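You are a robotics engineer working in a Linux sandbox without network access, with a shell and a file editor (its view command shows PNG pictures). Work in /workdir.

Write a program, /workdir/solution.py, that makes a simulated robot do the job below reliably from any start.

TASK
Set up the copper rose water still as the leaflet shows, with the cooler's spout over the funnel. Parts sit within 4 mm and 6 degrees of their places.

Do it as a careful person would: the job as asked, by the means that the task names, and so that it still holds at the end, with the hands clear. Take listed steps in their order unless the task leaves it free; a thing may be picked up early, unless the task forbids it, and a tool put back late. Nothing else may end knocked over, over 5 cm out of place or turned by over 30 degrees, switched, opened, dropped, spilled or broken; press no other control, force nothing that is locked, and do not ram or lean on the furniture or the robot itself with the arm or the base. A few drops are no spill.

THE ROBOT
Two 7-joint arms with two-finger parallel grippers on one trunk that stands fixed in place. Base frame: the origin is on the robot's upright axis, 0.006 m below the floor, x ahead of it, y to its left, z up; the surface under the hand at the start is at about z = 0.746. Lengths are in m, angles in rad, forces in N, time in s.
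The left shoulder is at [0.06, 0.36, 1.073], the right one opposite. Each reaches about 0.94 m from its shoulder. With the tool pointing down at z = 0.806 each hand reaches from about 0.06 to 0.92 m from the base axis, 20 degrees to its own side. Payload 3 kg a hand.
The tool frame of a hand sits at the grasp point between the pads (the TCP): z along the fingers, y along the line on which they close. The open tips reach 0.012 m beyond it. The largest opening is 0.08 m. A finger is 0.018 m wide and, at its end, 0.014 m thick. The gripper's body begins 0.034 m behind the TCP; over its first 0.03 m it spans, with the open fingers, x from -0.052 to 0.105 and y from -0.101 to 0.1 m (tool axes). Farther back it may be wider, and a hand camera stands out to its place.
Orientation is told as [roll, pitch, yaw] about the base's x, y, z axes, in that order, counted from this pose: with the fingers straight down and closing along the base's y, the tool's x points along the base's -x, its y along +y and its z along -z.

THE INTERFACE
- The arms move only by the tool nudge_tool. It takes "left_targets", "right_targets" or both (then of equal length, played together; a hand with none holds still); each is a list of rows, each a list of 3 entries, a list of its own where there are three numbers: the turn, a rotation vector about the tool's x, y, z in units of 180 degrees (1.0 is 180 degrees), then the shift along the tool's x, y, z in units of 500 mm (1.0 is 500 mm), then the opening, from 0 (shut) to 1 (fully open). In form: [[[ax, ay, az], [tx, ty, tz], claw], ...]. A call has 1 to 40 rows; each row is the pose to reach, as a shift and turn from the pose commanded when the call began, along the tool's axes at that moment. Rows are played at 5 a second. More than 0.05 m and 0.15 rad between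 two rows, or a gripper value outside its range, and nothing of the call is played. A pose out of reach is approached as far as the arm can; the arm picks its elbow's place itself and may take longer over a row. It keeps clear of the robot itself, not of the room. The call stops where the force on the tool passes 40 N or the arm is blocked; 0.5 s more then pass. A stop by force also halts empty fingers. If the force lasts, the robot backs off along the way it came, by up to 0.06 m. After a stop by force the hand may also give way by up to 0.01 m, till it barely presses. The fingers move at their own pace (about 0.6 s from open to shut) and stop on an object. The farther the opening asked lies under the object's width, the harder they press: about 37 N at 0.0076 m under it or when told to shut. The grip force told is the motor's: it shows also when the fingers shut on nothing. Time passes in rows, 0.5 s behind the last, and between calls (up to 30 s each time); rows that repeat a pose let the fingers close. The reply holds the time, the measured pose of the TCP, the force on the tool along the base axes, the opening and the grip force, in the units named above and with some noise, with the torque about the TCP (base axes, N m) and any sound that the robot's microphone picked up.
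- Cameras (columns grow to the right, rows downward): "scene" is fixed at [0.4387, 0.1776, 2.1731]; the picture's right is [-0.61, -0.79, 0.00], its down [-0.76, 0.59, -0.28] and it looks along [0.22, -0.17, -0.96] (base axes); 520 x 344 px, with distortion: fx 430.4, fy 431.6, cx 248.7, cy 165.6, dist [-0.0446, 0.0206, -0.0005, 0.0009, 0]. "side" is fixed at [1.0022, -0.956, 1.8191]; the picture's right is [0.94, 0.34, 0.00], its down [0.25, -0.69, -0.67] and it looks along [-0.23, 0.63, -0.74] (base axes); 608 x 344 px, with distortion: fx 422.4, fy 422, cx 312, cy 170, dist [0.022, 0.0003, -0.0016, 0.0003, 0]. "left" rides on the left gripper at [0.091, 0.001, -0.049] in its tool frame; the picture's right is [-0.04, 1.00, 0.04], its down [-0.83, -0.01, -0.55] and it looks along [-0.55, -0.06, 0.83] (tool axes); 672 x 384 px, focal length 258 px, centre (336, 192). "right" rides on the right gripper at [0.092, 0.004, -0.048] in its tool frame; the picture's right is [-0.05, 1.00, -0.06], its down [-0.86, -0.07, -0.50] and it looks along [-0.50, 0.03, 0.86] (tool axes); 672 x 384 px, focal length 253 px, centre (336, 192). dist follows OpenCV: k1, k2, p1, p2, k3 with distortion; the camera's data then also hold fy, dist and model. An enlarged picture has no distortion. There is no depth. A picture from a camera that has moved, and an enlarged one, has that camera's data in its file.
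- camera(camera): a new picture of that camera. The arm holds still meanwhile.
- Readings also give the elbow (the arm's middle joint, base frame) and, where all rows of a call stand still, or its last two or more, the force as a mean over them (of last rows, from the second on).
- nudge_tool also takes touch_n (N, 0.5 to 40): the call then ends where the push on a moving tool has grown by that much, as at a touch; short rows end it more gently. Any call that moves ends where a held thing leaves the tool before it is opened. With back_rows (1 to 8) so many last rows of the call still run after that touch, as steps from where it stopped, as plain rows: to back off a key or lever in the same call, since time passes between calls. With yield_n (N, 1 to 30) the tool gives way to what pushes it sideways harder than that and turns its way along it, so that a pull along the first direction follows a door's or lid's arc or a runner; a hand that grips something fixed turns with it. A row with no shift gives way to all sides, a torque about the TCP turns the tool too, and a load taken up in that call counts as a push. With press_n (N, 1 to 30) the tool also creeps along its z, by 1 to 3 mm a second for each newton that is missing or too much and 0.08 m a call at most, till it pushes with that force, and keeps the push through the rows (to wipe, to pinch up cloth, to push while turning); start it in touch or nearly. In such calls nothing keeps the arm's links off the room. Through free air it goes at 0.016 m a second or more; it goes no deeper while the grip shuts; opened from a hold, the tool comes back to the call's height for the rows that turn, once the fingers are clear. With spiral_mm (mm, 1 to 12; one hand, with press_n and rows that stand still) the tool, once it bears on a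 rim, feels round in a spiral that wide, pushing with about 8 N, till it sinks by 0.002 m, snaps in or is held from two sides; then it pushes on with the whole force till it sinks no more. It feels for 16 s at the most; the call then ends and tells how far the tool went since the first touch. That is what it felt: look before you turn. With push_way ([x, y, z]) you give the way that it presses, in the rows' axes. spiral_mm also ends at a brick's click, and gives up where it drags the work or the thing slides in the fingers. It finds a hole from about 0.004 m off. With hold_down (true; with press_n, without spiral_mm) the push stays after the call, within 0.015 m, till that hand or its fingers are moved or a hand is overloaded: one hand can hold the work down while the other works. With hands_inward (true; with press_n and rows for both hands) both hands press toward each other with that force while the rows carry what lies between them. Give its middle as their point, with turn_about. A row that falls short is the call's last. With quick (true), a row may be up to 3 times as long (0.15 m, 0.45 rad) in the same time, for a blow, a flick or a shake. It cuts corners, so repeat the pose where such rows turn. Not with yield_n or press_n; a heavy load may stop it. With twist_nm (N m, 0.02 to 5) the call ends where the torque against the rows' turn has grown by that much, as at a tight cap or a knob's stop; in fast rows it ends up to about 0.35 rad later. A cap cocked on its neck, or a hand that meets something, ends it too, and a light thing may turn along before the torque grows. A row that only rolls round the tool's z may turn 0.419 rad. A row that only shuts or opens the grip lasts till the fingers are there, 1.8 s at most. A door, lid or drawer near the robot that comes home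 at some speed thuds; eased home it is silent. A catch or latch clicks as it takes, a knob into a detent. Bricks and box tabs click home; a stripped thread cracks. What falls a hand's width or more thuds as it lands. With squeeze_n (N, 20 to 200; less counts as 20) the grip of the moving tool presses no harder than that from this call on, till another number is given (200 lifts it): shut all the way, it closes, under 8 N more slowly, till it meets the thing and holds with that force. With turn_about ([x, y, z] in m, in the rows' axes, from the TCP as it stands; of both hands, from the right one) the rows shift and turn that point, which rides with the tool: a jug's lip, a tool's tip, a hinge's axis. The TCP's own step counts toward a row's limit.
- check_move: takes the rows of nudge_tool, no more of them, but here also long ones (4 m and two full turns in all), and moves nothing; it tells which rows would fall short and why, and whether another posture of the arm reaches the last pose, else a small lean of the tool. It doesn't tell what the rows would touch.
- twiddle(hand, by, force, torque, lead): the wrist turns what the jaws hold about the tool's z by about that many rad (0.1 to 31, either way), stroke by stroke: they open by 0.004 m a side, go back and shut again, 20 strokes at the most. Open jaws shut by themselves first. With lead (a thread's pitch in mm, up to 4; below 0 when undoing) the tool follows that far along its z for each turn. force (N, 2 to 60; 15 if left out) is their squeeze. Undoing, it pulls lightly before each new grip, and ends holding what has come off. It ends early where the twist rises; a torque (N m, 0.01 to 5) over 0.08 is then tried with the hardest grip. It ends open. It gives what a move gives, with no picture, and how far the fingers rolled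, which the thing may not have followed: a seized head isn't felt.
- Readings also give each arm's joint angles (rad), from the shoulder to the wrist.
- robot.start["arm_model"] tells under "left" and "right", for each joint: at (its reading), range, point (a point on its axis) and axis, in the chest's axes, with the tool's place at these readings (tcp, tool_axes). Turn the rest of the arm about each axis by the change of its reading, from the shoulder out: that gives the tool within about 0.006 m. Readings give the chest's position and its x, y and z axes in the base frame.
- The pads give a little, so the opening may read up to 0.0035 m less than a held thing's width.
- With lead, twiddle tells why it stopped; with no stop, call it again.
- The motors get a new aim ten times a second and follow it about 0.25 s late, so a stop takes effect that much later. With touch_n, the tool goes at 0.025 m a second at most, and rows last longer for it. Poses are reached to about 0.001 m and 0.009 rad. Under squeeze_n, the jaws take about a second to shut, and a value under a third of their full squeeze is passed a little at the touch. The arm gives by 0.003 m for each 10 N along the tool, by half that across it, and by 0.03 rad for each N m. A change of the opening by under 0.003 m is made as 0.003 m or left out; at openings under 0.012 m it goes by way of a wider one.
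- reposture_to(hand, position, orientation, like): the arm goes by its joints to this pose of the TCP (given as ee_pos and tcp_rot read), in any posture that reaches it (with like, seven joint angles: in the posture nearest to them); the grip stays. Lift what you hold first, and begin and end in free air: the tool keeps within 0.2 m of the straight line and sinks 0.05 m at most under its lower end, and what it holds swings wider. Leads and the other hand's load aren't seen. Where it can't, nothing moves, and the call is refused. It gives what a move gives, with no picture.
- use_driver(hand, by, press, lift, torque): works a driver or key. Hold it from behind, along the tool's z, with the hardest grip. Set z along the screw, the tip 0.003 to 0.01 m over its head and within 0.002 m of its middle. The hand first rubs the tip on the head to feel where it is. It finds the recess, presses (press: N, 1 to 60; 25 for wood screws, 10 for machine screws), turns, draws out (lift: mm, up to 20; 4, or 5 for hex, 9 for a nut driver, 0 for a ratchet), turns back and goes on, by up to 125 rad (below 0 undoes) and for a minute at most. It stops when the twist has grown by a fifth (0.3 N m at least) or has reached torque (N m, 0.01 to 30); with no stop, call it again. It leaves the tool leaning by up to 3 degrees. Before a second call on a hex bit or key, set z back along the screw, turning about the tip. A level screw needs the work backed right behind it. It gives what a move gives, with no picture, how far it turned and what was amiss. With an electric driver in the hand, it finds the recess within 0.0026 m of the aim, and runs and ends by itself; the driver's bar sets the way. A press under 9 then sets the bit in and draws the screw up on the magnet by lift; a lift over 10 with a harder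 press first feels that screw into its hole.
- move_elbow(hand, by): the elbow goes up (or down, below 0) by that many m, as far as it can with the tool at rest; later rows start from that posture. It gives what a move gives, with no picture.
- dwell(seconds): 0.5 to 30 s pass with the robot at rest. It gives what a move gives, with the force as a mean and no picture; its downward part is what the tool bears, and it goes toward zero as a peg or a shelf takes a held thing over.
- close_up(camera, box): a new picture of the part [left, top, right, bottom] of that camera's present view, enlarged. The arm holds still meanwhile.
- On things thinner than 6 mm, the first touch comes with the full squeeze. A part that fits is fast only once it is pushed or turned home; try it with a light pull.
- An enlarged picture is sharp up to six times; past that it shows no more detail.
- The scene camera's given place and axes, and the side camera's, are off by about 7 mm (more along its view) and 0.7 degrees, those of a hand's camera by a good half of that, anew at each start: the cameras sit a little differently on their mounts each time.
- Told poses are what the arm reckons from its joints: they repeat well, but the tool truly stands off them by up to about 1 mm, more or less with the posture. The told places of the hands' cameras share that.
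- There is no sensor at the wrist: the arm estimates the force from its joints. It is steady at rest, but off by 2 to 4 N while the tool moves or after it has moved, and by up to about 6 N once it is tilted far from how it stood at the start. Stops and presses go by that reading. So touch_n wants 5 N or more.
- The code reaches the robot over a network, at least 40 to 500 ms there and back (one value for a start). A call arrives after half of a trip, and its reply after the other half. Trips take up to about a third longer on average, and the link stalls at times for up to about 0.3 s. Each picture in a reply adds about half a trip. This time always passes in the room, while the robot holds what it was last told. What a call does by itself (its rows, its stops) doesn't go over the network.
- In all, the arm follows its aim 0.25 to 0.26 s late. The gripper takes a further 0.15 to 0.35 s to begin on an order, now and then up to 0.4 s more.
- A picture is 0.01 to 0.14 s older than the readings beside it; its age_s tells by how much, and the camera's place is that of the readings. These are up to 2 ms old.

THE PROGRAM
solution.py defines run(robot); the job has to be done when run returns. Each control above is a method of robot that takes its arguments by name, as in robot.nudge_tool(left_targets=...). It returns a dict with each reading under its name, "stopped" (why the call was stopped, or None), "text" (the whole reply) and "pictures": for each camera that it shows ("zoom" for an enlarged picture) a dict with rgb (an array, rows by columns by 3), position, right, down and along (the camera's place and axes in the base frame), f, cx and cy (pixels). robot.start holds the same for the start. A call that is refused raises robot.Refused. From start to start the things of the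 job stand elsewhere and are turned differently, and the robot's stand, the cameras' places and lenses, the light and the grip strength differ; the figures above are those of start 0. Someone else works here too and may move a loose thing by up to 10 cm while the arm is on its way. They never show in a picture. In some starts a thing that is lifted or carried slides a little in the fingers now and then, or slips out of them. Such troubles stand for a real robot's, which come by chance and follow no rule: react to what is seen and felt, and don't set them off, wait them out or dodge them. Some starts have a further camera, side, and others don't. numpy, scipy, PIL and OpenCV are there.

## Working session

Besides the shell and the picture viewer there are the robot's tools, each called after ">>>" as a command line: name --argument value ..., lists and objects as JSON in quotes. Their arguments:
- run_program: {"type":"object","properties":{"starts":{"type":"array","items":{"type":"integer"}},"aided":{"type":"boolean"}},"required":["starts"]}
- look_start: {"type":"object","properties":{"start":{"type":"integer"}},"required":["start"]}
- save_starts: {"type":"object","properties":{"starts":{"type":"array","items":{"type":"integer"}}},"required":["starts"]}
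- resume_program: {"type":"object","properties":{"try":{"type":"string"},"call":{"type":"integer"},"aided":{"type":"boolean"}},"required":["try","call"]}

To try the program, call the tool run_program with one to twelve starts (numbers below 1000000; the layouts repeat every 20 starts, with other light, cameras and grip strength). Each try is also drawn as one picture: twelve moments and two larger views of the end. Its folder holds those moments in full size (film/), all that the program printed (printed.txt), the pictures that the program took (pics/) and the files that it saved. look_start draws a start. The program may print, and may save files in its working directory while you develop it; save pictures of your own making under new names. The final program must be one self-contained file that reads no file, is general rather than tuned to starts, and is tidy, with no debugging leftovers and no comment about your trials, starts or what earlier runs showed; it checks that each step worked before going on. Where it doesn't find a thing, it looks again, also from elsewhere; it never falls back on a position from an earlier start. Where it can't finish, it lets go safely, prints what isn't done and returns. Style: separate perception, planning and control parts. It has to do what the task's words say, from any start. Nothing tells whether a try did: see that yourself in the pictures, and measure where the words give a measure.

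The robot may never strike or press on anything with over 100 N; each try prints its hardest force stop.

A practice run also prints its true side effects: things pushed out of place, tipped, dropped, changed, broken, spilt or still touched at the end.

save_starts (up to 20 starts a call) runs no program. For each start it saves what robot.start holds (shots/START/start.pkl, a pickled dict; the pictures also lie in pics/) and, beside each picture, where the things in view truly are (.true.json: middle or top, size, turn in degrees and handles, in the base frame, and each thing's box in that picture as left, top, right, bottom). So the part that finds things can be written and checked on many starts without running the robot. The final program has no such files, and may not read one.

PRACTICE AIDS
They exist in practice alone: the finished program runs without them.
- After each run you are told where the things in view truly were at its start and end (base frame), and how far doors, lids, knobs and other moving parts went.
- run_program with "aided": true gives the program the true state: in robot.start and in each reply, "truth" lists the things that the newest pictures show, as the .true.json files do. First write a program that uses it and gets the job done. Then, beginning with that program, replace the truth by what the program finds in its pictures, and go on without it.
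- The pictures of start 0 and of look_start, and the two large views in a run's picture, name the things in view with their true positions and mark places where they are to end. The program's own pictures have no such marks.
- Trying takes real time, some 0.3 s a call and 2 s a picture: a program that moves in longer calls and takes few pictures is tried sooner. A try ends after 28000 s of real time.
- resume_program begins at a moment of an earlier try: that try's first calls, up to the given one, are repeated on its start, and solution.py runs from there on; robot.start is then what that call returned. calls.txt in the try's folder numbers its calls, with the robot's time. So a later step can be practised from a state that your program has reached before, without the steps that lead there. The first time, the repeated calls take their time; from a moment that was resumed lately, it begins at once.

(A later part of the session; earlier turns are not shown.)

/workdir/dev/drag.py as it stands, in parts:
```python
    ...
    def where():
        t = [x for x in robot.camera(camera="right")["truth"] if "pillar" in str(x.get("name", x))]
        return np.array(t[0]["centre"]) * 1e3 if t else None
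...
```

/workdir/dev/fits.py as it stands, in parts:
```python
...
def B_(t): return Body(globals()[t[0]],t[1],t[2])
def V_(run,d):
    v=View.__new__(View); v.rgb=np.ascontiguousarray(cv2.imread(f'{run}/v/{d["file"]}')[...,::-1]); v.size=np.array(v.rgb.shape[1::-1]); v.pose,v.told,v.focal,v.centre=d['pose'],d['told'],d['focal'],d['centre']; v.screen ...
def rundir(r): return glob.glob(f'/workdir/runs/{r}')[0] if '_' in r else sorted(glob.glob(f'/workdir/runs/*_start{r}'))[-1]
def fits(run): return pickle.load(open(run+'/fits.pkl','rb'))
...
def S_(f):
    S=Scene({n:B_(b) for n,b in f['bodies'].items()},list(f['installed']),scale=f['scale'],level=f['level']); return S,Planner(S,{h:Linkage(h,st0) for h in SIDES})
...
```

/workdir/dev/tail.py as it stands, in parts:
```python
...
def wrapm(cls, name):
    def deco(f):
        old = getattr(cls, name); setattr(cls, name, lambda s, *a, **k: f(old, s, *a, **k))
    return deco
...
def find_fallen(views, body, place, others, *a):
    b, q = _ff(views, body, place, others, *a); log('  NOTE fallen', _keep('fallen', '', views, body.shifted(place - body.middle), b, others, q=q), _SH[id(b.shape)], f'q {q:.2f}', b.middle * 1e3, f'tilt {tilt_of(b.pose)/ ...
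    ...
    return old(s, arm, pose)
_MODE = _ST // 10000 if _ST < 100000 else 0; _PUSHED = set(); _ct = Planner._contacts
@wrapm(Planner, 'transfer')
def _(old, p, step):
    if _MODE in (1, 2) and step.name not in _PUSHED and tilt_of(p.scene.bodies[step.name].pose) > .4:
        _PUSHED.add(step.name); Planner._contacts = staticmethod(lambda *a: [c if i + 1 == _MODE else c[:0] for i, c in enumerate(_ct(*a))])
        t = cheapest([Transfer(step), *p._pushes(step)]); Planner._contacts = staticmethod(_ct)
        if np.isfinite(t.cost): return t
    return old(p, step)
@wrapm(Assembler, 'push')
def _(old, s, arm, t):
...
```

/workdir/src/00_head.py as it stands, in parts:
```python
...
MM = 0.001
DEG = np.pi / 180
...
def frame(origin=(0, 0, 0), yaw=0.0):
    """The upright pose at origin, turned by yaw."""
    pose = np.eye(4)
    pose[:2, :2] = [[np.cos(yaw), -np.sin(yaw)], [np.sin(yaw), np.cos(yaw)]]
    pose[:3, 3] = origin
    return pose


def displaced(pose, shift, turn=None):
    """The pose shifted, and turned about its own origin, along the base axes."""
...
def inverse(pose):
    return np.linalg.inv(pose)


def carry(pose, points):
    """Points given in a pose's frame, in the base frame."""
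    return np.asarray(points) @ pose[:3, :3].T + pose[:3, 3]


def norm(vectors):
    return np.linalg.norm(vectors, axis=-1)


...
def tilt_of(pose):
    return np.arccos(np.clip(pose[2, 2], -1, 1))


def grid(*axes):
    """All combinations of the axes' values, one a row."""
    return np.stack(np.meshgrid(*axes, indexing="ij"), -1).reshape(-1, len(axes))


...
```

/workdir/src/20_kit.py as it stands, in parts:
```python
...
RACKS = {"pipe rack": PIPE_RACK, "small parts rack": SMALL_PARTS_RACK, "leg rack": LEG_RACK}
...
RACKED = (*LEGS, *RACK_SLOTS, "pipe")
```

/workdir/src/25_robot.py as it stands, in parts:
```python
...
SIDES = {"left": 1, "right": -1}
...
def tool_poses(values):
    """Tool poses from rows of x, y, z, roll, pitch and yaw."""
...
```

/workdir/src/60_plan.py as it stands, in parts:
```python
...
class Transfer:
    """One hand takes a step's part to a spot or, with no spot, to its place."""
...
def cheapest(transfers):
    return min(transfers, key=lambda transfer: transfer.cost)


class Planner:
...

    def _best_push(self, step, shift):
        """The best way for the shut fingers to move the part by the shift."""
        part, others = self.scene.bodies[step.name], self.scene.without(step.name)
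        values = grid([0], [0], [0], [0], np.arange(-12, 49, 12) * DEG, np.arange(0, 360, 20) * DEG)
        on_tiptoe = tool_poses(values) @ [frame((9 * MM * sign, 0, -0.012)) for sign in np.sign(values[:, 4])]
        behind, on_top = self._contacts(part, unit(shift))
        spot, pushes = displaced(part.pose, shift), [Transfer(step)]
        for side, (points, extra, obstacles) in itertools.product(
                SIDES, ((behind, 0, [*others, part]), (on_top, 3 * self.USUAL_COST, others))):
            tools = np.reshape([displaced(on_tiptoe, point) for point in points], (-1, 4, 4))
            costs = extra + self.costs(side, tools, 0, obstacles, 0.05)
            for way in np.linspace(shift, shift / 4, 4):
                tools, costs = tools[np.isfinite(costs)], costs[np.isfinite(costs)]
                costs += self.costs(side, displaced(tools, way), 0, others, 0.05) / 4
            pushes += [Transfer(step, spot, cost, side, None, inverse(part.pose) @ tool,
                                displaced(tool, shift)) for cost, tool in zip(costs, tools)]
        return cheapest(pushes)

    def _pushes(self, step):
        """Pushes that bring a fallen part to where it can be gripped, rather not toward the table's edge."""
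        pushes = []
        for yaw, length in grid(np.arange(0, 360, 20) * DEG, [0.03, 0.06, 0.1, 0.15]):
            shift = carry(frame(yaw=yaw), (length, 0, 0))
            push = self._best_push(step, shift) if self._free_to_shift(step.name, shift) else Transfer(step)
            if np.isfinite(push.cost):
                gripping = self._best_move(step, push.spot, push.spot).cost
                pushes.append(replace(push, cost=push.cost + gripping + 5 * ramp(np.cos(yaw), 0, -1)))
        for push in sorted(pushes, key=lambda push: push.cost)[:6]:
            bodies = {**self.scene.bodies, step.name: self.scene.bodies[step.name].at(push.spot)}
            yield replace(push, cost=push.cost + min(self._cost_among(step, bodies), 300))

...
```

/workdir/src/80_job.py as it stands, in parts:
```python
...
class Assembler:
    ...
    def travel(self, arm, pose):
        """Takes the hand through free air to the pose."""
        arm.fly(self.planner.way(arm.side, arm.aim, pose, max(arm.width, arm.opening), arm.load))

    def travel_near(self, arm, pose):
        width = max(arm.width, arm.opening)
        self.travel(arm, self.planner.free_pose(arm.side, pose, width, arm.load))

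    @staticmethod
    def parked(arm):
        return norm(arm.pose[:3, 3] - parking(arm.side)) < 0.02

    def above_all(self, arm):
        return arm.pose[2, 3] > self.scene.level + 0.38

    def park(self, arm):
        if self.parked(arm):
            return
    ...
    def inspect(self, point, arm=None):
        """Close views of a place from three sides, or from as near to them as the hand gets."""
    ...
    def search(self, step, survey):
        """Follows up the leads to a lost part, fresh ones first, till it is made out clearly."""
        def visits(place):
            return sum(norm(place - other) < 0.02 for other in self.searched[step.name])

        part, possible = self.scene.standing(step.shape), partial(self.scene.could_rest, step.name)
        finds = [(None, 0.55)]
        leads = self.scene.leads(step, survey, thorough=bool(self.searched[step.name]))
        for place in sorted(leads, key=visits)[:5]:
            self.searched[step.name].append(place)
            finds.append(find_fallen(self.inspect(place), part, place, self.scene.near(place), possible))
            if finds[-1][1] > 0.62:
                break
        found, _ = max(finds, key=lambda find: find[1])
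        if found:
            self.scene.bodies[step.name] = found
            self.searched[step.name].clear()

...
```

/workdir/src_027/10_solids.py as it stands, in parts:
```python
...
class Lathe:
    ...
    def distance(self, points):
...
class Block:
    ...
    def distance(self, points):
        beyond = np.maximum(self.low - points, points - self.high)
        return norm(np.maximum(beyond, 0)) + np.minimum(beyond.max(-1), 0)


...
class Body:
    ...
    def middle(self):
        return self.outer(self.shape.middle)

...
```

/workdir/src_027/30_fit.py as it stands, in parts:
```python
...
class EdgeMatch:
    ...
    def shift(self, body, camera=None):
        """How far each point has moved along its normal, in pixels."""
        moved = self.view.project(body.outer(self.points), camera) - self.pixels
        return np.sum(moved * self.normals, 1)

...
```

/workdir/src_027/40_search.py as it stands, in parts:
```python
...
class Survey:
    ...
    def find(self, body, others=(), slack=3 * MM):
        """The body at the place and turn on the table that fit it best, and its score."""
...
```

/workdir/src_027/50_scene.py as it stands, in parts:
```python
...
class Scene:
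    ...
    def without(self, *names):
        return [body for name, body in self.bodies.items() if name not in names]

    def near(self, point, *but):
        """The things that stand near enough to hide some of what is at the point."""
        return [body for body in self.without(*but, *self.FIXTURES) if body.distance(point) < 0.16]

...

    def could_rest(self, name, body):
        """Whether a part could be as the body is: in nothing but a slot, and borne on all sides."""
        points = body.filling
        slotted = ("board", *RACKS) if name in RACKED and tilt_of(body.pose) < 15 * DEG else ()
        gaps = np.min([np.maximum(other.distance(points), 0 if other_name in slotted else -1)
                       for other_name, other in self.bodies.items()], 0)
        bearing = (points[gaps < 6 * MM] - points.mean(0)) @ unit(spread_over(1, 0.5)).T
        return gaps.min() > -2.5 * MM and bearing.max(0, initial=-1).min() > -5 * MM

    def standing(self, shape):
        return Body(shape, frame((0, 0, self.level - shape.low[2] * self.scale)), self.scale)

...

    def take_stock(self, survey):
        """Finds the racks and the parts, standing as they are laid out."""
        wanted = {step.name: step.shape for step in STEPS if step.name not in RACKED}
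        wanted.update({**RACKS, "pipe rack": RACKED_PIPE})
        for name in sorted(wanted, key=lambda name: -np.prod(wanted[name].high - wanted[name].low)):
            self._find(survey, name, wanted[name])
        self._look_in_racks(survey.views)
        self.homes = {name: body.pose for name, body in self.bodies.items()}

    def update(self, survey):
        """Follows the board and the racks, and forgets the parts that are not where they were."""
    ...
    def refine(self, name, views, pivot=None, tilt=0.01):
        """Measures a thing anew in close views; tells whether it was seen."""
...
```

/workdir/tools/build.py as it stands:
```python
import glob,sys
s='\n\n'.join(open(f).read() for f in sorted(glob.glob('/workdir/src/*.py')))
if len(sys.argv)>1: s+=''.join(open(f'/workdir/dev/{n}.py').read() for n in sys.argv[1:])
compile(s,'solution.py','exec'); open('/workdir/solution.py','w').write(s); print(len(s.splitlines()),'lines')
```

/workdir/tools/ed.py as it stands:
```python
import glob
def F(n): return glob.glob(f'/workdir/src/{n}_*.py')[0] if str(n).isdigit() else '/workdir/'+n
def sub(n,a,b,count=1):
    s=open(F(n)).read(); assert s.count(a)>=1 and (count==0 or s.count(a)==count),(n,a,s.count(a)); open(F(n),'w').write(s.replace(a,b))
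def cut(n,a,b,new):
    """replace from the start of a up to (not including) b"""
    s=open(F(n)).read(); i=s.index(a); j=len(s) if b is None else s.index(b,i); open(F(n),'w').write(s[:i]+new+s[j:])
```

```bash
cd /workdir && PYTHONPATH=tools python - <<'EOF'
from ed import *
cut('60','''    @staticmethod
    def _contacts(''','    def _pushes','''    def _best_push(self, step, shift):
        """The best way for the shut fingers to push the part by the shift, from behind and low down."""
        part, others = self.scene.bodies[step.name], self.scene.without(step.name)
        track = frame([*part.middle[:2], part.bottom], np.arctan2(shift[1], shift[0]))
        along, across, up = carry(inverse(track), part.filling).T
        options = grid(np.arange(4, 33, 7) * MM, np.arange(-12, 49, 12) * DEG, np.arange(0, 360, 20) * DEG)
        met = (abs(across) < 0.01) & (up > options[:, :1] + 3 * MM)
        options, backs = options[met.any(1)], np.where(met, along, np.inf).min(1)[met.any(1)] - 0.02
        tools = tool_poses([(*carry(track, (back, 0, height)), 0, pitch, yaw)
                            for back, (height, pitch, yaw) in zip(backs, options)])
        tools = tools @ [frame((9 * MM * np.sign(pitch), 0, -0.012)) for pitch in options[:, 1]]
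        pushes = []
        for side in SIDES:
            costs = self.costs(side, tools, 0, [*others, part], 0.05) + options[:, 0] / (7 * MM)
            for way in np.linspace(shift, shift / 4, 4):
                possible = np.isfinite(costs)
                costs[possible] += self.costs(side, displaced(tools[possible], way), 0, others, 0.05) / 4
            tool = tools[costs.argmin()]
            pushes.append(Transfer(step, displaced(part.pose, shift), costs.min(), side, None,
                                   inverse(part.pose) @ tool, displaced(tool, shift)))
        return cheapest(pushes)

''')
cut('dev/tail.py','_MODE = ','@wrapm(Assembler, \'push\')','''_MODE = _ST // 10000 if _ST < 100000 else 0; _PUSHED = set()
@wrapm(Planner, 'transfer')
def _(old, p, step):
    if _MODE == 1 and step.name not in _PUSHED and tilt_of(p.scene.bodies[step.name].pose) > .4:
        _PUSHED.add(step.name); t = cheapest([Transfer(step), *p._pushes(step)])
        if np.isfinite(t.cost): return t
    return old(p, step)
''')
EOF
python tools/lint.py; python tools/build.py tail; sed -n '/^def find_fallen/,/^def find_swivel/p' src/40_search.py | head -40; sed -n '/^class Survey/,$p' src/40_search.py; grep -A1 -m3 'leads' runs/030_start11058/log.txt | grep leads | sed -E 's/\.[0-9]?//g; s/ +/ /g' | cut -c1-200; grep stock runs/030_start11058/log.txt | cut -c1-20 | tr '\n' ' '
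```

```text
long lines [] total 2285
2403 lines
def find_fallen(views, body, place, others, possible):
    """A body that stands, lies or leans near the place in a possible way, and the share of it found."""
    copies = [copy.shifted(place - copy.middle) for copy in fallen_copies(body, (0, -25 * DEG, 25 * DEG))]
    shifts = grid(np.arange(-5, 6), np.arange(-5, 6), np.arange(-7, 8)) * 4 * MM
    guesses = []
    for guess, _ in ranked(views, copies, shifts, 4 * MM, others):
        if all(angle_between(guess.pose[:3, 2], other.pose[:3, 2]) > 25 * DEG for other in guesses):
            guesses.append(guess)
    on_table = body.shifted((place - body.middle) * (1 - UP))
    on_table = ranked(views, turned_copies(on_table), spread_over(0.03, 2 * MM), 2 * MM, others)[0][0]
    fits = [fit_freely(views, guess, others) for guess in (on_table, *guesses[:4])]
    best = levelled(max(fits, key=lambda fit: fit[1])[0])
    fits.append(fit_freely(views, best.turned(np.pi * best.pose[:3, 0]), others))
    fits = [(levelled(found), quality) for found, quality in fits
            if possible(found) and (len(body.shape.lies) or found.pose[2, 2] > 0)]
    return max(fits, key=lambda fit: fit[1], default=(body, 0.0))


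def find_in_hand(view, body, tool):
    """A held body that may have slid, swung or twisted between the pads, and the share of it found."""
    pivot = tool @ frame(PAD_MIDDLE * UP)
    pivot = frame(pivot[:3, 3], np.arctan2(-tool[0, 1], tool[1, 1]))
    axis = frame(pivot[:3, 3] - body.origin) @ body.pose
    twists = np.arange(-4, 5) * 2.5 * DEG if body.shape.period and not body.shape.lugs else [0]
    swings = [body.at(pivot @ displaced(np.eye(4), 0, (0, angle * DEG, 0)) @ inverse(pivot)
                      @ axis @ frame(yaw=twist) @ inverse(axis) @ body.pose)
              for angle in (0, -3, 3, -6, 6, -10, 10, -15, 15) for twist in twists]
    slides = grid(np.arange(-4, 5), [0], np.arange(-40, 6)) * MM @ pivot[:3, :3].T
    guesses = [guess for guess, _ in ranked([view], swings, slides, MM)[:2]]
    turn = (0.006, 0.02, 0.02 if shows_turn(body) else 0)
    fits = [fit_body([view], guess, (MM, MM, MM), turn, 2 * MM, pivot=pivot) for guess in (body, *guesses)]
    return max(fits, key=lambda fit: fit[1] + 0.02 * (fit is fits[0]))


def find_swivel(view, body, pivot):
class Survey:
    """What wide views from several sides tell about the things on the table."""
    CELL, LAYER = 4 * MM, 8 * MM
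    XS, YS = np.arange(0.38, 1.08, CELL), np.arange(-0.82, 0.76, CELL)
    COLOURS = ("warm", "brass", "blue", "dark", "red", "other")

    def __init__(self, views, table):
        self.views, self.table = views, table
        self.maps = [self._colour_map(view) for view in views]
        self._layers = {}

    def _colour_map(self, view):
        """How well each pixel fits each colour, taking the table's as neutral."""
        tones = np.log(view.smooth - 25) @ View.TONES
        samples = view.lookup(self.table.outer(spread_over(1, 0.02) * [0.2, 0.58, 0] + [0.22, 0, 0]))
        tones -= np.median(tones[samples][view.unscreened[samples] > 0], 0)
        light, vivid = tones[..., 0], np.hypot(tones[..., 1], tones[..., 2])
        hue = np.arctan2(tones[..., 2], tones[..., 1]) / DEG
        warm = ramp(vivid, 0.15, 0.3) * ramp(abs(hue - 55), 55, 40)
        brass = warm * ramp(hue, 45, 58)
        blue = ramp(vivid, 0.2, 0.4) * ramp(abs(hue + 122), 45, 30)
        dark = ramp(light, -0.3, -0.55) * ramp(vivid, 0.5, 0.35)
        busy = ramp(view.response(4).max(0) / 255, 0.3, 0.7)
        other = busy * (1 - 0.5 * np.maximum(warm, blue))
        red = cv2.dilate(ramp(vivid, 0.4, 0.7) * ramp(abs(hue), 38, 28), np.ones((9, 9)))
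        red = np.maximum(red, 0.7 * other)
        return np.dstack([warm, brass, blue, dark, red, other]).astype(np.float16)

    def layer(self, colour, height):
        """Over the table at one height: the share of the views that see the colour there."""
        level = int(max(height - self.table.origin[2], 0) / self.LAYER)
        if level not in self._layers:
            points = grid(self.XS, self.YS, [self.table.origin[2] + (level + 0.5) * self.LAYER])
            votes, count = np.zeros((len(points), len(self.COLOURS)), np.float32), 0.3
            for view, colours in zip(self.views, self.maps):
                pixels = view.lookup(points)
                seen = view.unscreened[pixels][:, None]
                votes, count = votes + colours[pixels] * seen, count + seen
            self._layers[level] = np.float16(votes / count).T.reshape(-1, len(self.XS), len(self.YS))
        return self._layers[level][self.COLOURS.index(colour)].astype(np.float32)

    def _relief(self, others):
        """Over each cell, how high the others stand; beyond the table there is no room at all."""
        relief = np.full((len(self.XS), len(self.YS)), np.inf)
        for body in (self.table, *others):
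            cells = (body.filling[:, 1::-1] - [self.YS[0], self.XS[0]]) / self.CELL
            cv2.fillConvexPoly(relief, cv2.convexHull(np.int32(cells + 0.5)),
                               np.percentile(body.filling[:, 2], 85))
        return relief

    def _likely_places(self, bodies, others, count, near):
        """Copies of the bodies where their colour is and the others are not."""
        relief, places = self._relief(others), []
        away = 0 if near is None else np.hypot(self.XS[:, None] - near[0], self.YS - near[1])
        for body in bodies:
            points = body.filling[:60] - body.middle * (1 - UP)
            share = np.mean([np.roll(self.layer(body.shape.colour, point[2]) * (relief < point[2]),
                                     -np.round(0.9 * point[:2] / self.CELL).astype(int), (0, 1))
                             for point in points], 0) * (1 - 0.3 * ramp(away, 0.05, 0.3))
            for i, j in np.argwhere((share == cv2.dilate(share, np.ones((9, 9)))) & (share > 0.25)):
                places.append((share[i, j], body, np.array([self.XS[i], self.YS[j], 0])))
        chosen, taken = [], np.zeros((0, 3))
        for share, body, place in sorted(places, key=lambda place: -place[0]):
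            if len(chosen) < count and np.sum(norm(taken - place) < 0.03) < min(count // 3, 25):
                chosen.append((body.shifted(place - body.middle * (1 - UP)), share))
                taken = np.vstack([taken, place])
        return chosen

    def leads(self, bodies, others, count, slack=3 * MM, near=None):
        """Copies of the bodies where colour and edges fit, with the colour's share; the best first."""
        results = []
        for guess, share in self._likely_places(bodies, others, count, near):
            (guess, score), = ranked(self.views, [guess], spread_over(15 * MM, slack), slack)
            results.append((guess, share, score * share))
        return [result[:2] for result in sorted(results, key=lambda result: -result[2])]

    def find(self, body, others=(), slack=3 * MM):
        """The body at the place and turn on the table that fit it best, and its score."""
        copies, fits = turned_copies(body), []
        for guess, share in self.leads(copies, others, 12 + len(copies), slack)[:3]:
            turn = (0, 0, 0.1 * (len(copies) > 1))
            guess, _ = fit_body(self.views, guess, (0.005, 0.005, 0), turn, 2 * slack, others)
            fits.append((guess, share * clarity_of(self.views, guess, others)))
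        body, score = max(fits, key=lambda fit: fit[1], default=(body, 0.0))
        return find_spin(self.views, body, others), score
 335 leads first leg [765 80 776] [632 238 797] [864 21 797] [640 196 815] [624 280 794] [836 210 776] [880 224 776] [795 113 755] [ 853 -639 755] [ 601 -639 755] [ 801 -636 755] [ 719 -636 755] [652 
 475 leads first leg [716 27 755] [632 238 797] [864 21 797] [640 196 815] [1021 -639 755] [ 660 -281 776] [ 957 -639 755] [625 280 815] [ 848 -639 755] [ 693 -642 755] [837 223 776] [ 771 -642 755] [
 625 leads first leg [715 27 760] [632 238 797] [864 21 797] [641 196 815] [624 280 815] [ 599 -639 755] [886 220 776] [743 -14 776] [ 646 -639 755] [ 715 -636 755] [ 876 -636 755] [ 792 -636 755] [ 6
 168 stock #0 scale   328 stock #20 scale  469 stock #26 scale  609 stock #32 scale  769 stock #38 scale  955 stock #44 scale 1170 stock #60 scale 1335 stock #69 scale 
```

```bash
cd /workdir/dev && grep -E 'fallen #(33|45) ' ../runs/030_start11058/log.txt; cat ff.py | cut -c1-260; python fits.py 11058 3 33
```

```text
 646   NOTE fallen #33 LEG q 0.00 [  0.    0.  794.1] tilt 0
1005   NOTE fallen #45 LEG q 0.00 [  0.    0.  794.1] tilt 0
from fits import *
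import time
for a in sys.argv[1:]:
    r,ids=a.split(':'); run=rundir(r); F,_=fits(run)
    for i in map(int,ids.split(',')):
        f=F[i]; st=[g for g in F[:i] if g['kind']=='stock'][-1]; V=[V_(run,d) for d in f['views']]; a=B_(f['a']); O=[B_(o) for o in f['others']]
        S,_=S_(st); name=[s.name for s in STEPS if s.shape is a.shape and s.name not in S.installed][0]; S.bodies.pop(name,None); t0=time.time()
        b,q=find_fallen(V,S.standing(a.shape),a.middle,O,partial(S.could_rest,name))
        print(r,i,name,f'was {f["q"]:.2f} now {q:.2f} tilt {tilt_of(b.pose)/DEG:.0f}',f'{time.time()-t0:.0f}s',flush=True)
```

View /workdir/pics/m.png

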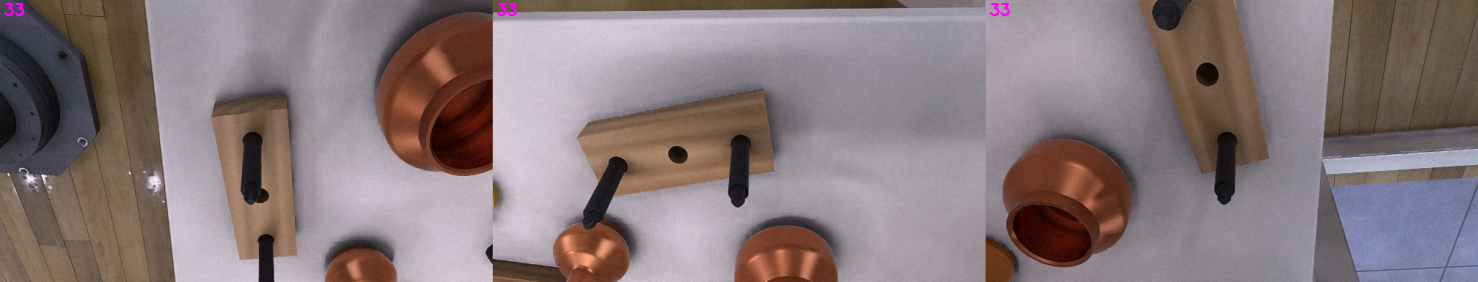

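```bash
cd /workdir/dev && grep -E 'fallen #(27) ' ../runs/030_start11058/log.txt; python fits.py 11058 3 27; python - <<'EOF'
from fits import *
run=rundir('11058'); F,_=fits(run); f=F[27]; S,_=S_(F[26]); S.bodies.pop('first leg',None); V=[V_(run,d) for d in f['views']]; a=B_(f['a']); O=[B_(o) for o in f['others']]
b,q=find_fallen(V,S.standing(a.shape),a.middle,O,lambda b:True); print(q,b.middle*1e3,tilt_of(b.pose)/DEG,S.could_rest('first leg',b),{n:round(o.distance(b.filling).min()*1e3,1) for n,o in S.bodies.items() if o.distance(b.filling).min()<.02})
EOF
```

```text
 496   NOTE fallen #27 LEG q 0.00 [  0.    0.  794.1] tilt 0Traceback (most recent call last):
  File "<stdin>", line 2, in <module>
  File "/workdir/dev/fits.py", line 18, in S_
    S=Scene({n:B_(b) for n,b in f['bodies'].items()},list(f['installed']),scale=f['scale'],level=f['level']); return S,Planner(S,{h:Linkage(h,st0) for h in SIDES})
                                ~^^^^^^^^^^
KeyError: 'bodies'
```

View /workdir/pics/m.png

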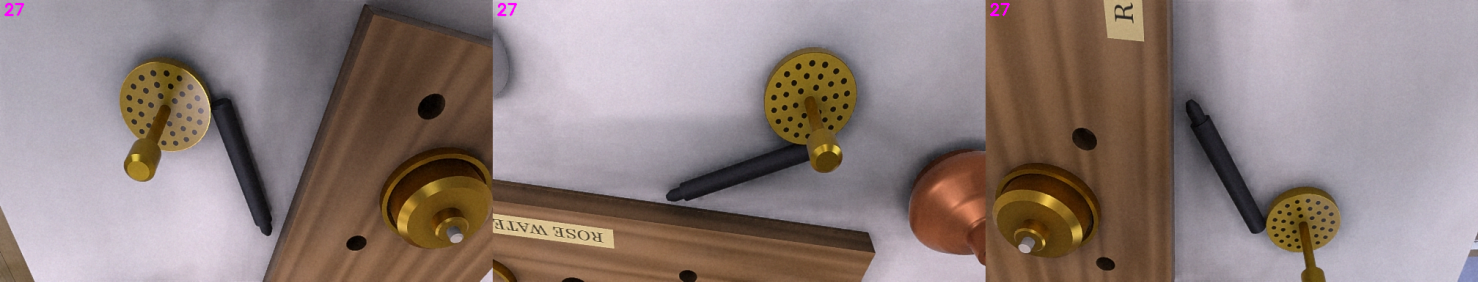

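```bash
cd /workdir && PYTHONPATH=tools python - <<'EOF'
from ed import *
cut('50','    def could_rest','        bearing =','''    def could_rest(self, name, body):
        """Whether a part could be as the body is: borne on all sides, and in nothing that stays put."""
        points = body.filling
        sinks = {step.name: 0.01 for step in self.undone}
        if name in RACKED and tilt_of(body.pose) < 15 * DEG:
            sinks.update(dict.fromkeys(("board", *RACKS), np.inf))
        gaps = {other_name: other.distance(points) for other_name, other in self.bodies.items()}
        gaps = np.min([gap - np.clip(gap, -sinks.get(other, 0), 0) for other, gap in gaps.items()], 0)
''')
sub('80','''        finds = [(None, 0.55)]
''','''        finds = [(None, 0.55, [])]
''')
sub('80','''            finds.append(find_fallen(self.inspect(place), part, place, self.scene.near(place), possible))
''','''            views = self.inspect(place)
            finds.append((*find_fallen(views, part, place, self.scene.near(place), possible), views))
''')
sub('80','''        found, _ = max(finds, key=lambda find: find[1])
        if found:
            self.scene.bodies[step.name] = found
''','''        found, _, views = max(finds, key=lambda find: find[1])
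        if found:
            self.scene.recover(step.name, found, views)
''')
sub('50','''    def take_stock(self''','''    def recover(self, name, body, views):
        """Notes where a lost part was found, and measures the loose parts that it may have nudged."""
        nudged = [step.name for step in self.undone
                  if step.name in self.bodies and self.bodies[step.name].distance(body.filling).min() < 4 * MM]
        self.bodies[name] = body
        for other in nudged:
            self.refine(other, views, tilt=0)

    def take_stock(self''')
EOF
python tools/lint.py; cd dev; python ff.py 11058:27,28,30,33,35,49
```

```text
long lines [111] total 2296
11058 27 first leg was 0.00 now 0.96 tilt 90 6s
11058 28 first leg was 0.32 now 0.89 tilt 0 6s
11058 30 first leg was 0.00 now 0.85 tilt 0 6s
11058 33 first leg was 0.00 now 0.87 tilt 0 5s
11058 35 first leg was 0.00 now 0.37 tilt 95 6s
11058 49 first leg was 0.59 now 0.59 tilt 30 6s
```

```bash
cd /workdir && PYTHONPATH=tools python - <<'EOF'
from ed import *
cut('50','    def could_rest','        bearing =','''    def loose(self):
        """The parts that stand free on the table, by name."""
        return {step.name: self.bodies[step.name] for step in self.undone
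                if step.name in self.bodies and step.name not in RACKED}

    def could_rest(self, name, body):
        """Whether a part could be as the body is: borne on all sides, and in nothing but a slot.

        A loose part that it overlaps a little may have given way.
        """
        points = body.filling
        depths = {key: 0.01 for key, other in self.loose().items() if norm(other.middle - body.middle) > 0.03}
        if name in RACKED and tilt_of(body.pose) < 15 * DEG:
            depths.update(dict.fromkeys(("board", *RACKS), np.inf))
        gaps = {key: other.distance(points) for key, other in self.bodies.items()}
        gaps = np.min([gap - np.clip(gap, -depths.get(key, 0), 0) for key, gap in gaps.items()], 0)
''')
cut('50','        nudged = [','        self.bodies[name] = body\n        for other','''        nudged = [key for key, other in self.loose().items() if other.distance(body.filling).min() < 4 * MM]
''')
EOF
python tools/lint.py; cd dev; python ff.py 11058:27,28,30,33,35 029_start50:98,99,100,101 029_start53:82,83; cd ..; python tools/build.py tail; export OMP_NUM_THREADS=1; (python dev/plan.py 0 1 2 3 4 5 6 7 8 9 > /tmp/r0.txt 2>&1 & python dev/plan.py 10 11 12 13 14 15 16 17 18 19 > /tmp/r1.txt 2>&1; wait); cat /tmp/r0.txt /tmp/r1.txt | grep -o -E '^[0-9]+|[a-z ]+ INF|[a-z]+ [lr]-?[0-9]+\**:[0-9]+>[^ ]*' | tr '\n' ' '
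```

```text
long lines [] total 2303
11058 27 first leg was 0.00 now 0.96 tilt 90 6s
11058 28 first leg was 0.32 now 0.32 tilt 113 6s
11058 30 first leg was 0.00 now 0.00 tilt 0 6s
11058 33 first leg was 0.00 now 0.00 tilt 0 6s
11058 35 first leg was 0.00 now 0.37 tilt 95 6s
029_start50 98 dome was 0.00 now 0.00 tilt 0 16s
029_start50 99 dome was 0.00 now 0.00 tilt 0 16s
029_start50 100 dome was 0.00 now 0.00 tilt 0 12s
029_start50 101 dome was 0.45 now 0.45 tilt 155 15s
029_start53 82 dome was 0.00 now 0.00 tilt 0 16s
029_start53 83 dome was 0.81 now 0.81 tilt 0 15s
2421 lines
0 1 phia l0:8> 2 3 4 cool l-12:9> 5 6 pipe r-18:13>>36mm,-18 7 burn r0:10> 8 9 10 11 12 13 14 colu l0:23> ring l30:16> 15 boar l-12:1>>38mm,4 16 17 18 boar l24:1>>24mm,11 pipe r-6:12>>36mm,6 19 boar l24:1>>18mm,6 
```

>>> run_program --starts '[54,55,56,57,58,59,74,65]'

```text
start 54: the program ran to its end; ended at 1836 s after 766 calls; force stops 0; side effects: none; picture: runs/034_start54/film.png
truly, at the start (base frame, m): spirit burner middle [0.648, 0.23, 0.768], turned -55.0 degrees; tripod leg middle [0.67, 0.129, 0.798], turned -97.0 degrees; tripod leg middle [0.644, 0.093, 0.798], turned 78.0 degrees; tripod leg middle [0.618, 0.057, 0.798], turned -114.0 degrees; tripod ring middle [0.886, 0.102, 0.753], turned -106.0 degrees; copper boiler middle [0.889, 0.218, 0.784], turned -123.0 degrees; sieve plate middle [0.633, -0.026, 0.784], turned -93.0 degrees; copper column middle [0.773, 0.079, 0.779], turned -89.0 degrees; petal sieve middle [0.621, -0.167, 0.775], turned -114.0 degrees; copper dome middle [0.621, -0.473, 0.78], turned -102.0 degrees; wooden pillar middle [0.649, -0.377, 0.816], turned -32.0 degrees; blue phial middle [0.703, -0.504, 0.779],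 turned -81.0 degrees; small funnel middle [0.626, -0.312, 0.777], turned 38.0 degrees; copper cooler middle [0.726, -0.404, 0.785], turned -119.0 degrees; cooling coil middle [0.729, 0.19, 0.79], turned -122.0 degrees; swan neck pipe middle [0.834, -0.522, 0.801], turned 67.0 degrees
truly, at the end (base frame, m): spirit burner middle [0.841, -0.1, 0.79], turned -87.0 degrees; tripod leg middle [0.796, -0.125, 0.798], turned -102.0 degrees; tripod leg middle [0.841, -0.049, 0.798], turned 42.0 degrees; tripod leg middle [0.884, -0.126, 0.798], turned -169.0 degrees; tripod ring middle [0.848, -0.104, 0.837], turned -121.0 degrees; copper boiler middle [0.84, -0.1, 0.866], turned 167.0 degrees; sieve plate middle [0.841, -0.1, 0.87], turned 97.0 degrees; copper column middle [0.84, -0.101, 0.92], turned 170.0 degrees; petal sieve middle [0.84, -0.101, 0.937], turned 75.0 degrees; copper dome middle [0.84, -0.101, 0.969], turned 138.0 degrees; wooden pillar middle [0.778, -0.205, 0.814], turned -13.0 degrees; blue phial middle [0.747, -0.257, 0.8], turned -179.0 degrees; small funnel middle [0.746, -0.257, 0.836], turned 108.0 degrees; copper cooler middle [0.77, -0.22, 0.9], turned -121.0 degrees; cooling coil middle [0.779, -0.206, 0.92], turned -81.0 degrees; swan neck pipe middle [0.809, -0.154, 0.997], turned -120.0 degrees
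Setback: the right hand was stopped on its way.
Setback: the right hand was stopped on its way.
The still is set up.

start 55: the program ran to its end; ended at 1236 s after 602 calls; force stops 0; side effects: none; picture: runs/034_start55/film.png
truly, at the start (base frame, m): spirit burner middle [0.721, 0.231, 0.758], turned -62.0 degrees; tripod leg middle [0.61, 0.212, 0.787], turned 105.0 degrees; tripod leg middle [0.62, 0.171, 0.787], turned 117.0 degrees; tripod leg middle [0.63, 0.13, 0.787], turned -124.0 degrees; tripod ring middle [0.924, 0.166, 0.744], turned -68.0 degrees; copper boiler middle [0.853, 0.316, 0.773], turned -105.0 degrees; sieve plate middle [0.72, -0.384, 0.773], turned -92.0 degrees; copper column middle [0.767, 0.322, 0.768], turned -65.0 degrees; petal sieve middle [0.678, -0.096, 0.764], turned -114.0 degrees; copper dome middle [0.632, 0.358, 0.769], turned -97.0 degrees; wooden pillar middle [0.656, -0.2, 0.803], turned -97.0 degrees; blue phial middle [0.64, 0.078, 0.768], turned -109.0 degrees; small funnel middle [0.668, -0.264, 0.766], turned 71.0 degrees; copper cooler middle [0.787, -0.267, 0.774], turned -94.0 degrees; cooling coil middle [0.822, -0.473, 0.779], turned -104.0 degrees; swan neck pipe middle [0.899, -0.319, 0.789], turned -69.0 degrees
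truly, at the end (base frame, m): spirit burner middle [0.766, 0.047, 0.778], turned -114.0 degrees; tripod leg middle [0.797, 0.083, 0.787], turned -140.0 degrees; tripod leg middle [0.78, 0.001, 0.787], turned -178.0 degrees; tripod leg middle [0.717, 0.057, 0.787], turned -69.0 degrees; tripod ring middle [0.767, 0.04, 0.824], turned -162.0 degrees; copper boiler middle [0.766, 0.047, 0.851], turned -104.0 degrees; sieve plate middle [0.765, 0.047, 0.855], turned 113.0 degrees; copper column middle [0.766, 0.047, 0.902], turned -77.0 degrees; petal sieve middle [0.767, 0.046, 0.919], turned -56.0 degrees; copper dome middle [0.766, 0.047, 0.95], turned 111.0 degrees; wooden pillar middle [0.852, -0.031, 0.801], turned -109.0 degrees; blue phial middle [0.895, -0.07, 0.788], turned -51.0 degrees; small funnel middle [0.895, -0.07, 0.822], turned 140.0 degrees; copper cooler middle [0.864, -0.042, 0.883], turned -41.0 degrees; cooling coil middle [0.851, -0.032, 0.903], turned -26.0 degrees; swan neck pipe middle [0.809, 0.007, 0.976], turned -43.0 degrees
The still is set up.

start 56: the program ran to its end; ended at 1553 s after 602 calls; force stops 0; side effects: none; picture: runs/034_start56/film.png
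truly, at the start (base frame, m): spirit burner middle [0.689, -0.093, 0.764], turned -100.0 degrees; tripod leg middle [0.596, 0.281, 0.793], turned 25.0 degrees; tripod leg middle [0.604, 0.24, 0.793], turned 63.0 degrees; tripod leg middle [0.613, 0.198, 0.793], turned -146.0 degrees; tripod ring middle [0.846, 0.285, 0.75], turned -98.0 degrees; copper boiler middle [0.906, 0.43, 0.779], turned -58.0 degrees; sieve plate middle [0.611, 0.109, 0.779], turned -66.0 degrees; copper column middle [0.697, 0.376, 0.774], turned -69.0 degrees; petal sieve middle [0.839, -0.421, 0.77], turned -116.0 degrees; copper dome middle [0.622, 0.385, 0.775], turned -124.0 degrees; wooden pillar middle [0.652, -0.152, 0.81], turned -150.0 degrees; blue phial middle [0.696, 0.225, 0.774], turned -94.0 degrees; small funnel middle [0.696, -0.2, 0.772], turned -174.0 degrees; copper cooler middle [0.8, -0.212, 0.78], turned -74.0 degrees; cooling coil middle [0.81, -0.305, 0.785], turned -66.0 degrees; swan neck pipe middle [0.925, -0.311, 0.796], turned -103.0 degrees
truly, at the end (base frame, m): spirit burner middle [0.838, 0.1, 0.785], turned 17.0 degrees; tripod leg middle [0.819, 0.055, 0.793], turned -129.0 degrees; tripod leg middle [0.809, 0.139, 0.793], turned -71.0 degrees; tripod leg middle [0.887, 0.105, 0.793], turned 88.0 degrees; tripod ring middle [0.846, 0.101, 0.83], turned -83.0 degrees; copper boiler middle [0.839, 0.1, 0.858], turned -52.0 degrees; sieve plate middle [0.84, 0.099, 0.861], turned 101.0 degrees; copper column middle [0.839, 0.1, 0.909], turned 98.0 degrees; petal sieve middle [0.839, 0.1, 0.926], turned -160.0 degrees; copper dome middle [0.838, 0.1, 0.957], turned 42.0 degrees; wooden pillar middle [0.852, -0.016, 0.808], turned 155.0 degrees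; blue phial middle [0.86, -0.075, 0.795], turned -127.0 degrees; small funnel middle [0.86, -0.075, 0.829], turned -80.0 degrees; copper cooler middle [0.854, -0.033, 0.89], turned -84.0 degrees; cooling coil middle [0.852, -0.016, 0.91], turned -130.0 degrees; swan neck pipe middle [0.845, 0.042, 0.983], turned -83.0 degrees
The still is set up.

start 57: the program ran to its end; ended at 1337 s after 599 calls; force stops 0; side effects: none; picture: runs/034_start57/film.png
truly, at the start (base frame, m): spirit burner middle [0.718, 0.211, 0.762], turned -72.0 degrees; tripod leg middle [0.62, 0.295, 0.792], turned -90.0 degrees; tripod leg middle [0.604, 0.255, 0.792], turned -121.0 degrees; tripod leg middle [0.588, 0.215, 0.792], turned -53.0 degrees; tripod ring middle [0.839, 0.266, 0.748], turned -109.0 degrees; copper boiler middle [0.903, 0.41, 0.777], turned -67.0 degrees; sieve plate middle [0.64, 0.131, 0.777], turned -83.0 degrees; copper column middle [0.697, 0.404, 0.773], turned -113.0 degrees; petal sieve middle [0.681, 0.021, 0.769], turned -100.0 degrees; copper dome middle [0.589, 0.431, 0.774], turned -96.0 degrees; wooden pillar middle [0.658, -0.24, 0.809], turned 24.0 degrees; blue phial middle [0.747, -0.293, 0.773], turned -91.0 degrees; small funnel middle [0.645, -0.305, 0.771], turned 97.0 degrees; copper cooler middle [0.653, -0.1, 0.779], turned -98.0 degrees; cooling coil middle [0.776, -0.243, 0.784], turned -61.0 degrees; swan neck pipe middle [0.894, -0.279, 0.795], turned -69.0 degrees
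truly, at the end (base frame, m): spirit burner middle [0.829, 0.12, 0.783], turned 87.0 degrees; tripod leg middle [0.805, 0.163, 0.792], turned -60.0 degrees; tripod leg middle [0.803, 0.078, 0.792], turned 88.0 degrees; tripod leg middle [0.878, 0.119, 0.792], turned -143.0 degrees; tripod ring middle [0.837, 0.12, 0.83], turned -91.0 degrees; copper boiler middle [0.83, 0.119, 0.857], turned -69.0 degrees; sieve plate middle [0.83, 0.12, 0.861], turned 85.0 degrees; copper column middle [0.83, 0.12, 0.91], turned 55.0 degrees; petal sieve middle [0.83, 0.119, 0.927], turned 48.0 degrees; copper dome middle [0.83, 0.12, 0.958], turned 73.0 degrees; wooden pillar middle [0.825, 0.001, 0.807], turned -127.0 degrees; blue phial middle [0.824, -0.059, 0.794], turned -167.0 degrees; small funnel middle [0.825, -0.058, 0.828], turned 57.0 degrees; copper cooler middle [0.825, -0.017, 0.89], turned -89.0 degrees; cooling coil middle [0.825, 0.0, 0.91], turned -172.0 degrees; swan neck pipe middle [0.828, 0.059, 0.985], turned -92.0 degrees
The still is set up.

start 58: the program ran to its end; ended at 1421 s after 649 calls; force stops 0; side effects: none; picture: runs/034_start58/film.png
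truly, at the start (base frame, m): spirit burner middle [0.617, 0.378, 0.769], turned -131.0 degrees; tripod leg middle [0.626, 0.28, 0.798], turned -176.0 degrees; tripod leg middle [0.633, 0.238, 0.798], turned 19.0 degrees; tripod leg middle [0.641, 0.196, 0.798], turned 118.0 degrees; tripod ring middle [0.887, 0.214, 0.754], turned -99.0 degrees; copper boiler middle [0.743, 0.315, 0.784], turned -135.0 degrees; sieve plate middle [0.68, 0.063, 0.784], turned -77.0 degrees; copper column middle [0.857, 0.385, 0.779], turned -69.0 degrees; petal sieve middle [0.65, -0.106, 0.775], turned -74.0 degrees; copper dome middle [0.727, 0.154, 0.78], turned -89.0 degrees; wooden pillar middle [0.64, -0.318, 0.815], turned -17.0 degrees; blue phial middle [0.678, -0.488, 0.779], turned -72.0 degrees; small funnel middle [0.638, -0.251, 0.777], turned -18.0 degrees; copper cooler middle [0.724, -0.316, 0.785], turned -82.0 degrees; cooling coil middle [0.769, -0.384, 0.79], turned -84.0 degrees; swan neck pipe middle [0.848, -0.407, 0.801], turned 78.0 degrees
truly, at the end (base frame, m): spirit burner middle [0.812, 0.019, 0.789], turned 90.0 degrees; tripod leg middle [0.794, 0.065, 0.798], turned -117.0 degrees; tripod leg middle [0.78, -0.019, 0.798], turned -153.0 degrees; tripod leg middle [0.86, 0.011, 0.798], turned -10.0 degrees; tripod ring middle [0.819, 0.018, 0.836], turned -100.0 degrees; copper boiler middle [0.812, 0.019, 0.864], turned 23.0 degrees; sieve plate middle [0.811, 0.021, 0.867], turned 128.0 degrees; copper column middle [0.813, 0.019, 0.916], turned -89.0 degrees; petal sieve middle [0.812, 0.02, 0.933], turned 46.0 degrees; copper dome middle [0.813, 0.019, 0.964], turned 91.0 degrees; wooden pillar middle [0.792, -0.098, 0.813], turned 21.0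 degrees; blue phial middle [0.783, -0.157, 0.8], turned -72.0 degrees; small funnel middle [0.783, -0.157, 0.834], turned 102.0 degrees; copper cooler middle [0.79, -0.115, 0.896], turned -99.0 degrees; cooling coil middle [0.792, -0.097, 0.916], turned -64.0 degrees; swan neck pipe middle [0.803, -0.04, 0.991], turned -100.0 degrees
Setback: the boiler is not where it was.
The still is set up.

start 59: the program ran to its end; ended at 1358 s after 600 calls; force stops 0; side effects: none; picture: runs/034_start59/film.png
truly, at the start (base frame, m): spirit burner middle [0.682, 0.221, 0.753], turned -90.0 degrees; tripod leg middle [0.606, 0.291, 0.783], turned 35.0 degrees; tripod leg middle [0.603, 0.249, 0.783], turned 24.0 degrees; tripod leg middle [0.601, 0.206, 0.783], turned 134.0 degrees; tripod ring middle [0.827, 0.239, 0.739], turned -114.0 degrees; copper boiler middle [0.822, 0.367, 0.768], turned -77.0 degrees; sieve plate middle [0.659, 0.109, 0.768], turned -95.0 degrees; copper column middle [0.693, 0.339, 0.764], turned -125.0 degrees; petal sieve middle [0.594, -0.071, 0.76], turned -75.0 degrees; copper dome middle [0.725, 0.43, 0.765], turned -97.0 degrees; wooden pillar middle [0.612, -0.423, 0.8], turned 129.0 degrees; blue phial middle [0.75, -0.428, 0.764], turned -102.0 degrees; small funnel middle [0.611, -0.357, 0.762], turned -72.0 degrees; copper cooler middle [0.621, -0.177, 0.77], turned -91.0 degrees; cooling coil middle [0.757, -0.257, 0.775], turned -108.0 degrees; swan neck pipe middle [0.881, -0.354, 0.785], turned 119.0 degrees
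truly, at the end (base frame, m): spirit burner middle [0.811, 0.022, 0.774], turned 165.0 degrees; tripod leg middle [0.86, 0.028, 0.783], turned 124.0 degrees; tripod leg middle [0.782, 0.062, 0.783], turned 105.0 degrees; tripod leg middle [0.79, -0.022, 0.783], turned -177.0 degrees; tripod ring middle [0.807, 0.015, 0.82], turned 156.0 degrees; copper boiler middle [0.811, 0.022, 0.848], turned -143.0 degrees; sieve plate middle [0.81, 0.022, 0.852], turned 80.0 degrees; copper column middle [0.81, 0.021, 0.9], turned 20.0 degrees; petal sieve middle [0.809, 0.022, 0.917], turned 50.0 degrees; copper dome middle [0.809, 0.021, 0.948], turned 66.0 degrees; wooden pillar middle [0.822, -0.096, 0.798], turned 84.0 degrees; blue phial middle [0.827, -0.154, 0.784], turned -127.0 degrees; small funnel middle [0.828, -0.153, 0.819], turned -137.0 degrees; copper cooler middle [0.824, -0.113, 0.88], turned -85.0 degrees; cooling coil middle [0.823, -0.096, 0.9], turned -131.0 degrees; swan neck pipe middle [0.817, -0.038, 0.975], turned -83.0 degrees
The still is set up.

start 74: the program ran to its end; ended at 1355 s after 638 calls; force stops 0; side effects: none; picture: runs/034_start74/film.png
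truly, at the start (base frame, m): spirit burner middle [0.648, 0.23, 0.768], turned -55.0 degrees; tripod leg middle [0.67, 0.129, 0.798], turned -97.0 degrees; tripod leg middle [0.644, 0.093, 0.798], turned 78.0 degrees; tripod leg middle [0.618, 0.057, 0.798], turned -114.0 degrees; tripod ring middle [0.886, 0.102, 0.753], turned -106.0 degrees; copper boiler middle [0.889, 0.218, 0.784], turned -123.0 degrees; sieve plate middle [0.633, -0.026, 0.784], turned -93.0 degrees; copper column middle [0.773, 0.079, 0.779], turned -89.0 degrees; petal sieve middle [0.621, -0.167, 0.775], turned -114.0 degrees; copper dome middle [0.621, -0.473, 0.78], turned -102.0 degrees; wooden pillar middle [0.649, -0.377, 0.816], turned -32.0 degrees; blue phial middle [0.703, -0.503, 0.779], turned -81.0 degrees; small funnel middle [0.626, -0.312, 0.777], turned 38.0 degrees; copper cooler middle [0.726, -0.404, 0.785], turned -119.0 degrees; cooling coil middle [0.729, 0.191, 0.79], turned -122.0 degrees; swan neck pipe middle [0.834, -0.522, 0.801], turned 67.0 degrees
truly, at the end (base frame, m): spirit burner middle [0.84, -0.099, 0.79], turned -86.0 degrees; tripod leg middle [0.842, -0.049, 0.798], turned -142.0 degrees; tripod leg middle [0.796, -0.124, 0.798], turned 84.0 degrees; tripod leg middle [0.884, -0.126, 0.798], turned -177.0 degrees; tripod ring middle [0.848, -0.104, 0.837], turned -121.0 degrees; copper boiler middle [0.842, -0.1, 0.866], turned 166.0 degrees; sieve plate middle [0.841, -0.1, 0.87], turned 96.0 degrees; copper column middle [0.841, -0.1, 0.92], turned 169.0 degrees; petal sieve middle [0.841, -0.1, 0.937], turned 75.0 degrees; copper dome middle [0.841, -0.1, 0.969], turned 138.0 degrees; wooden pillar middle [0.779, -0.205, 0.814], turned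 -13.0 degrees; blue phial middle [0.747, -0.257, 0.8], turned -161.0 degrees; small funnel middle [0.748, -0.257, 0.836], turned 108.0 degrees; copper cooler middle [0.77, -0.22, 0.9], turned -121.0 degrees; cooling coil middle [0.779, -0.206, 0.92], turned -54.0 degrees; swan neck pipe middle [0.81, -0.154, 0.997], turned -120.0 degrees
The still is set up.

start 65: the program ran to its end; ended at 1814 s after 704 calls; force stops 0; side effects: none; picture: runs/034_start65/film.png
truly, at the start (base frame, m): spirit burner middle [0.696, 0.177, 0.75], turned -80.0 degrees; tripod leg middle [0.623, 0.232, 0.779], turned 10.0 degrees; tripod leg middle [0.616, 0.19, 0.779], turned 150.0 degrees; tripod leg middle [0.608, 0.148, 0.779], turned -76.0 degrees; tripod ring middle [0.823, 0.183, 0.735], turned -103.0 degrees; copper boiler middle [0.847, 0.336, 0.765], turned -133.0 degrees; sieve plate middle [0.68, 0.081, 0.765], turned -69.0 degrees; copper column middle [0.611, 0.33, 0.76], turned -102.0 degrees; petal sieve middle [0.67, -0.054, 0.756], turned -83.0 degrees; copper dome middle [0.714, 0.288, 0.761], turned -103.0 degrees; wooden pillar middle [0.843, -0.31, 0.796], turned -38.0 degrees; blue phial middle [0.775, -0.502, 0.76], turned -52.0 degrees; small funnel middle [0.884, -0.362, 0.758], turned 123.0 degrees; copper cooler middle [0.723, -0.278, 0.766], turned -105.0 degrees; cooling coil middle [0.757, -0.39, 0.771], turned -120.0 degrees; swan neck pipe middle [0.62, -0.237, 0.782], turned -80.0 degrees
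truly, at the end (base frame, m): spirit burner middle [0.799, -0.003, 0.771], turned 69.0 degrees; tripod leg middle [0.774, -0.044, 0.779], turned 7.0 degrees; tripod leg middle [0.775, 0.042, 0.779], turned 28.0 degrees; tripod leg middle [0.848, -0.002, 0.779], turned 173.0 degrees; tripod ring middle [0.795, -0.008, 0.817], turned 149.0 degrees; copper boiler middle [0.8, -0.001, 0.844], turned -154.0 degrees; sieve plate middle [0.805, -0.003, 0.848], turned 100.0 degrees; copper column middle [0.611, 0.33, 0.76], turned -102.0 degrees; petal sieve middle [0.596, 0.078, 0.756], turned -83.0 degrees; copper dome middle [0.714, 0.288, 0.761], turned -103.0 degrees; wooden pillar middle [0.843, -0.31, 0.796], turned -38.0 degrees; blue phial middle [0.775, -0.502, 0.76], turned -52.0 degrees; small funnel middle [0.884, -0.362, 0.758], turned 123.0 degrees; copper cooler middle [0.723, -0.278, 0.766], turned -105.0 degrees; cooling coil middle [0.757, -0.39, 0.771], turned -120.0 degrees; swan neck pipe middle [0.62, -0.237, 0.782], turned -80.0 degrees
Setback: no hand can bring the sieve plate to its place.
Setback: no hand can bring the sieve plate to its place.
Setback: no hand can bring the sieve plate to its place.
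Setback: no hand can bring the sieve plate to its place.
Setback: no hand can bring the sieve plate to its place.
Setback: no hand can bring the sieve plate to its place.
Setback: no hand can bring the sieve plate to its place.
Setback: no hand can bring the sieve plate to its place.
Setback: no hand can bring the sieve plate to its place.
Setback: no hand can bring the sieve plate to its place.
Not done: sieve plate, column, petal sieve, dome, phial, pillar, funnel, cooler, coil, pipe, thermometer.
```

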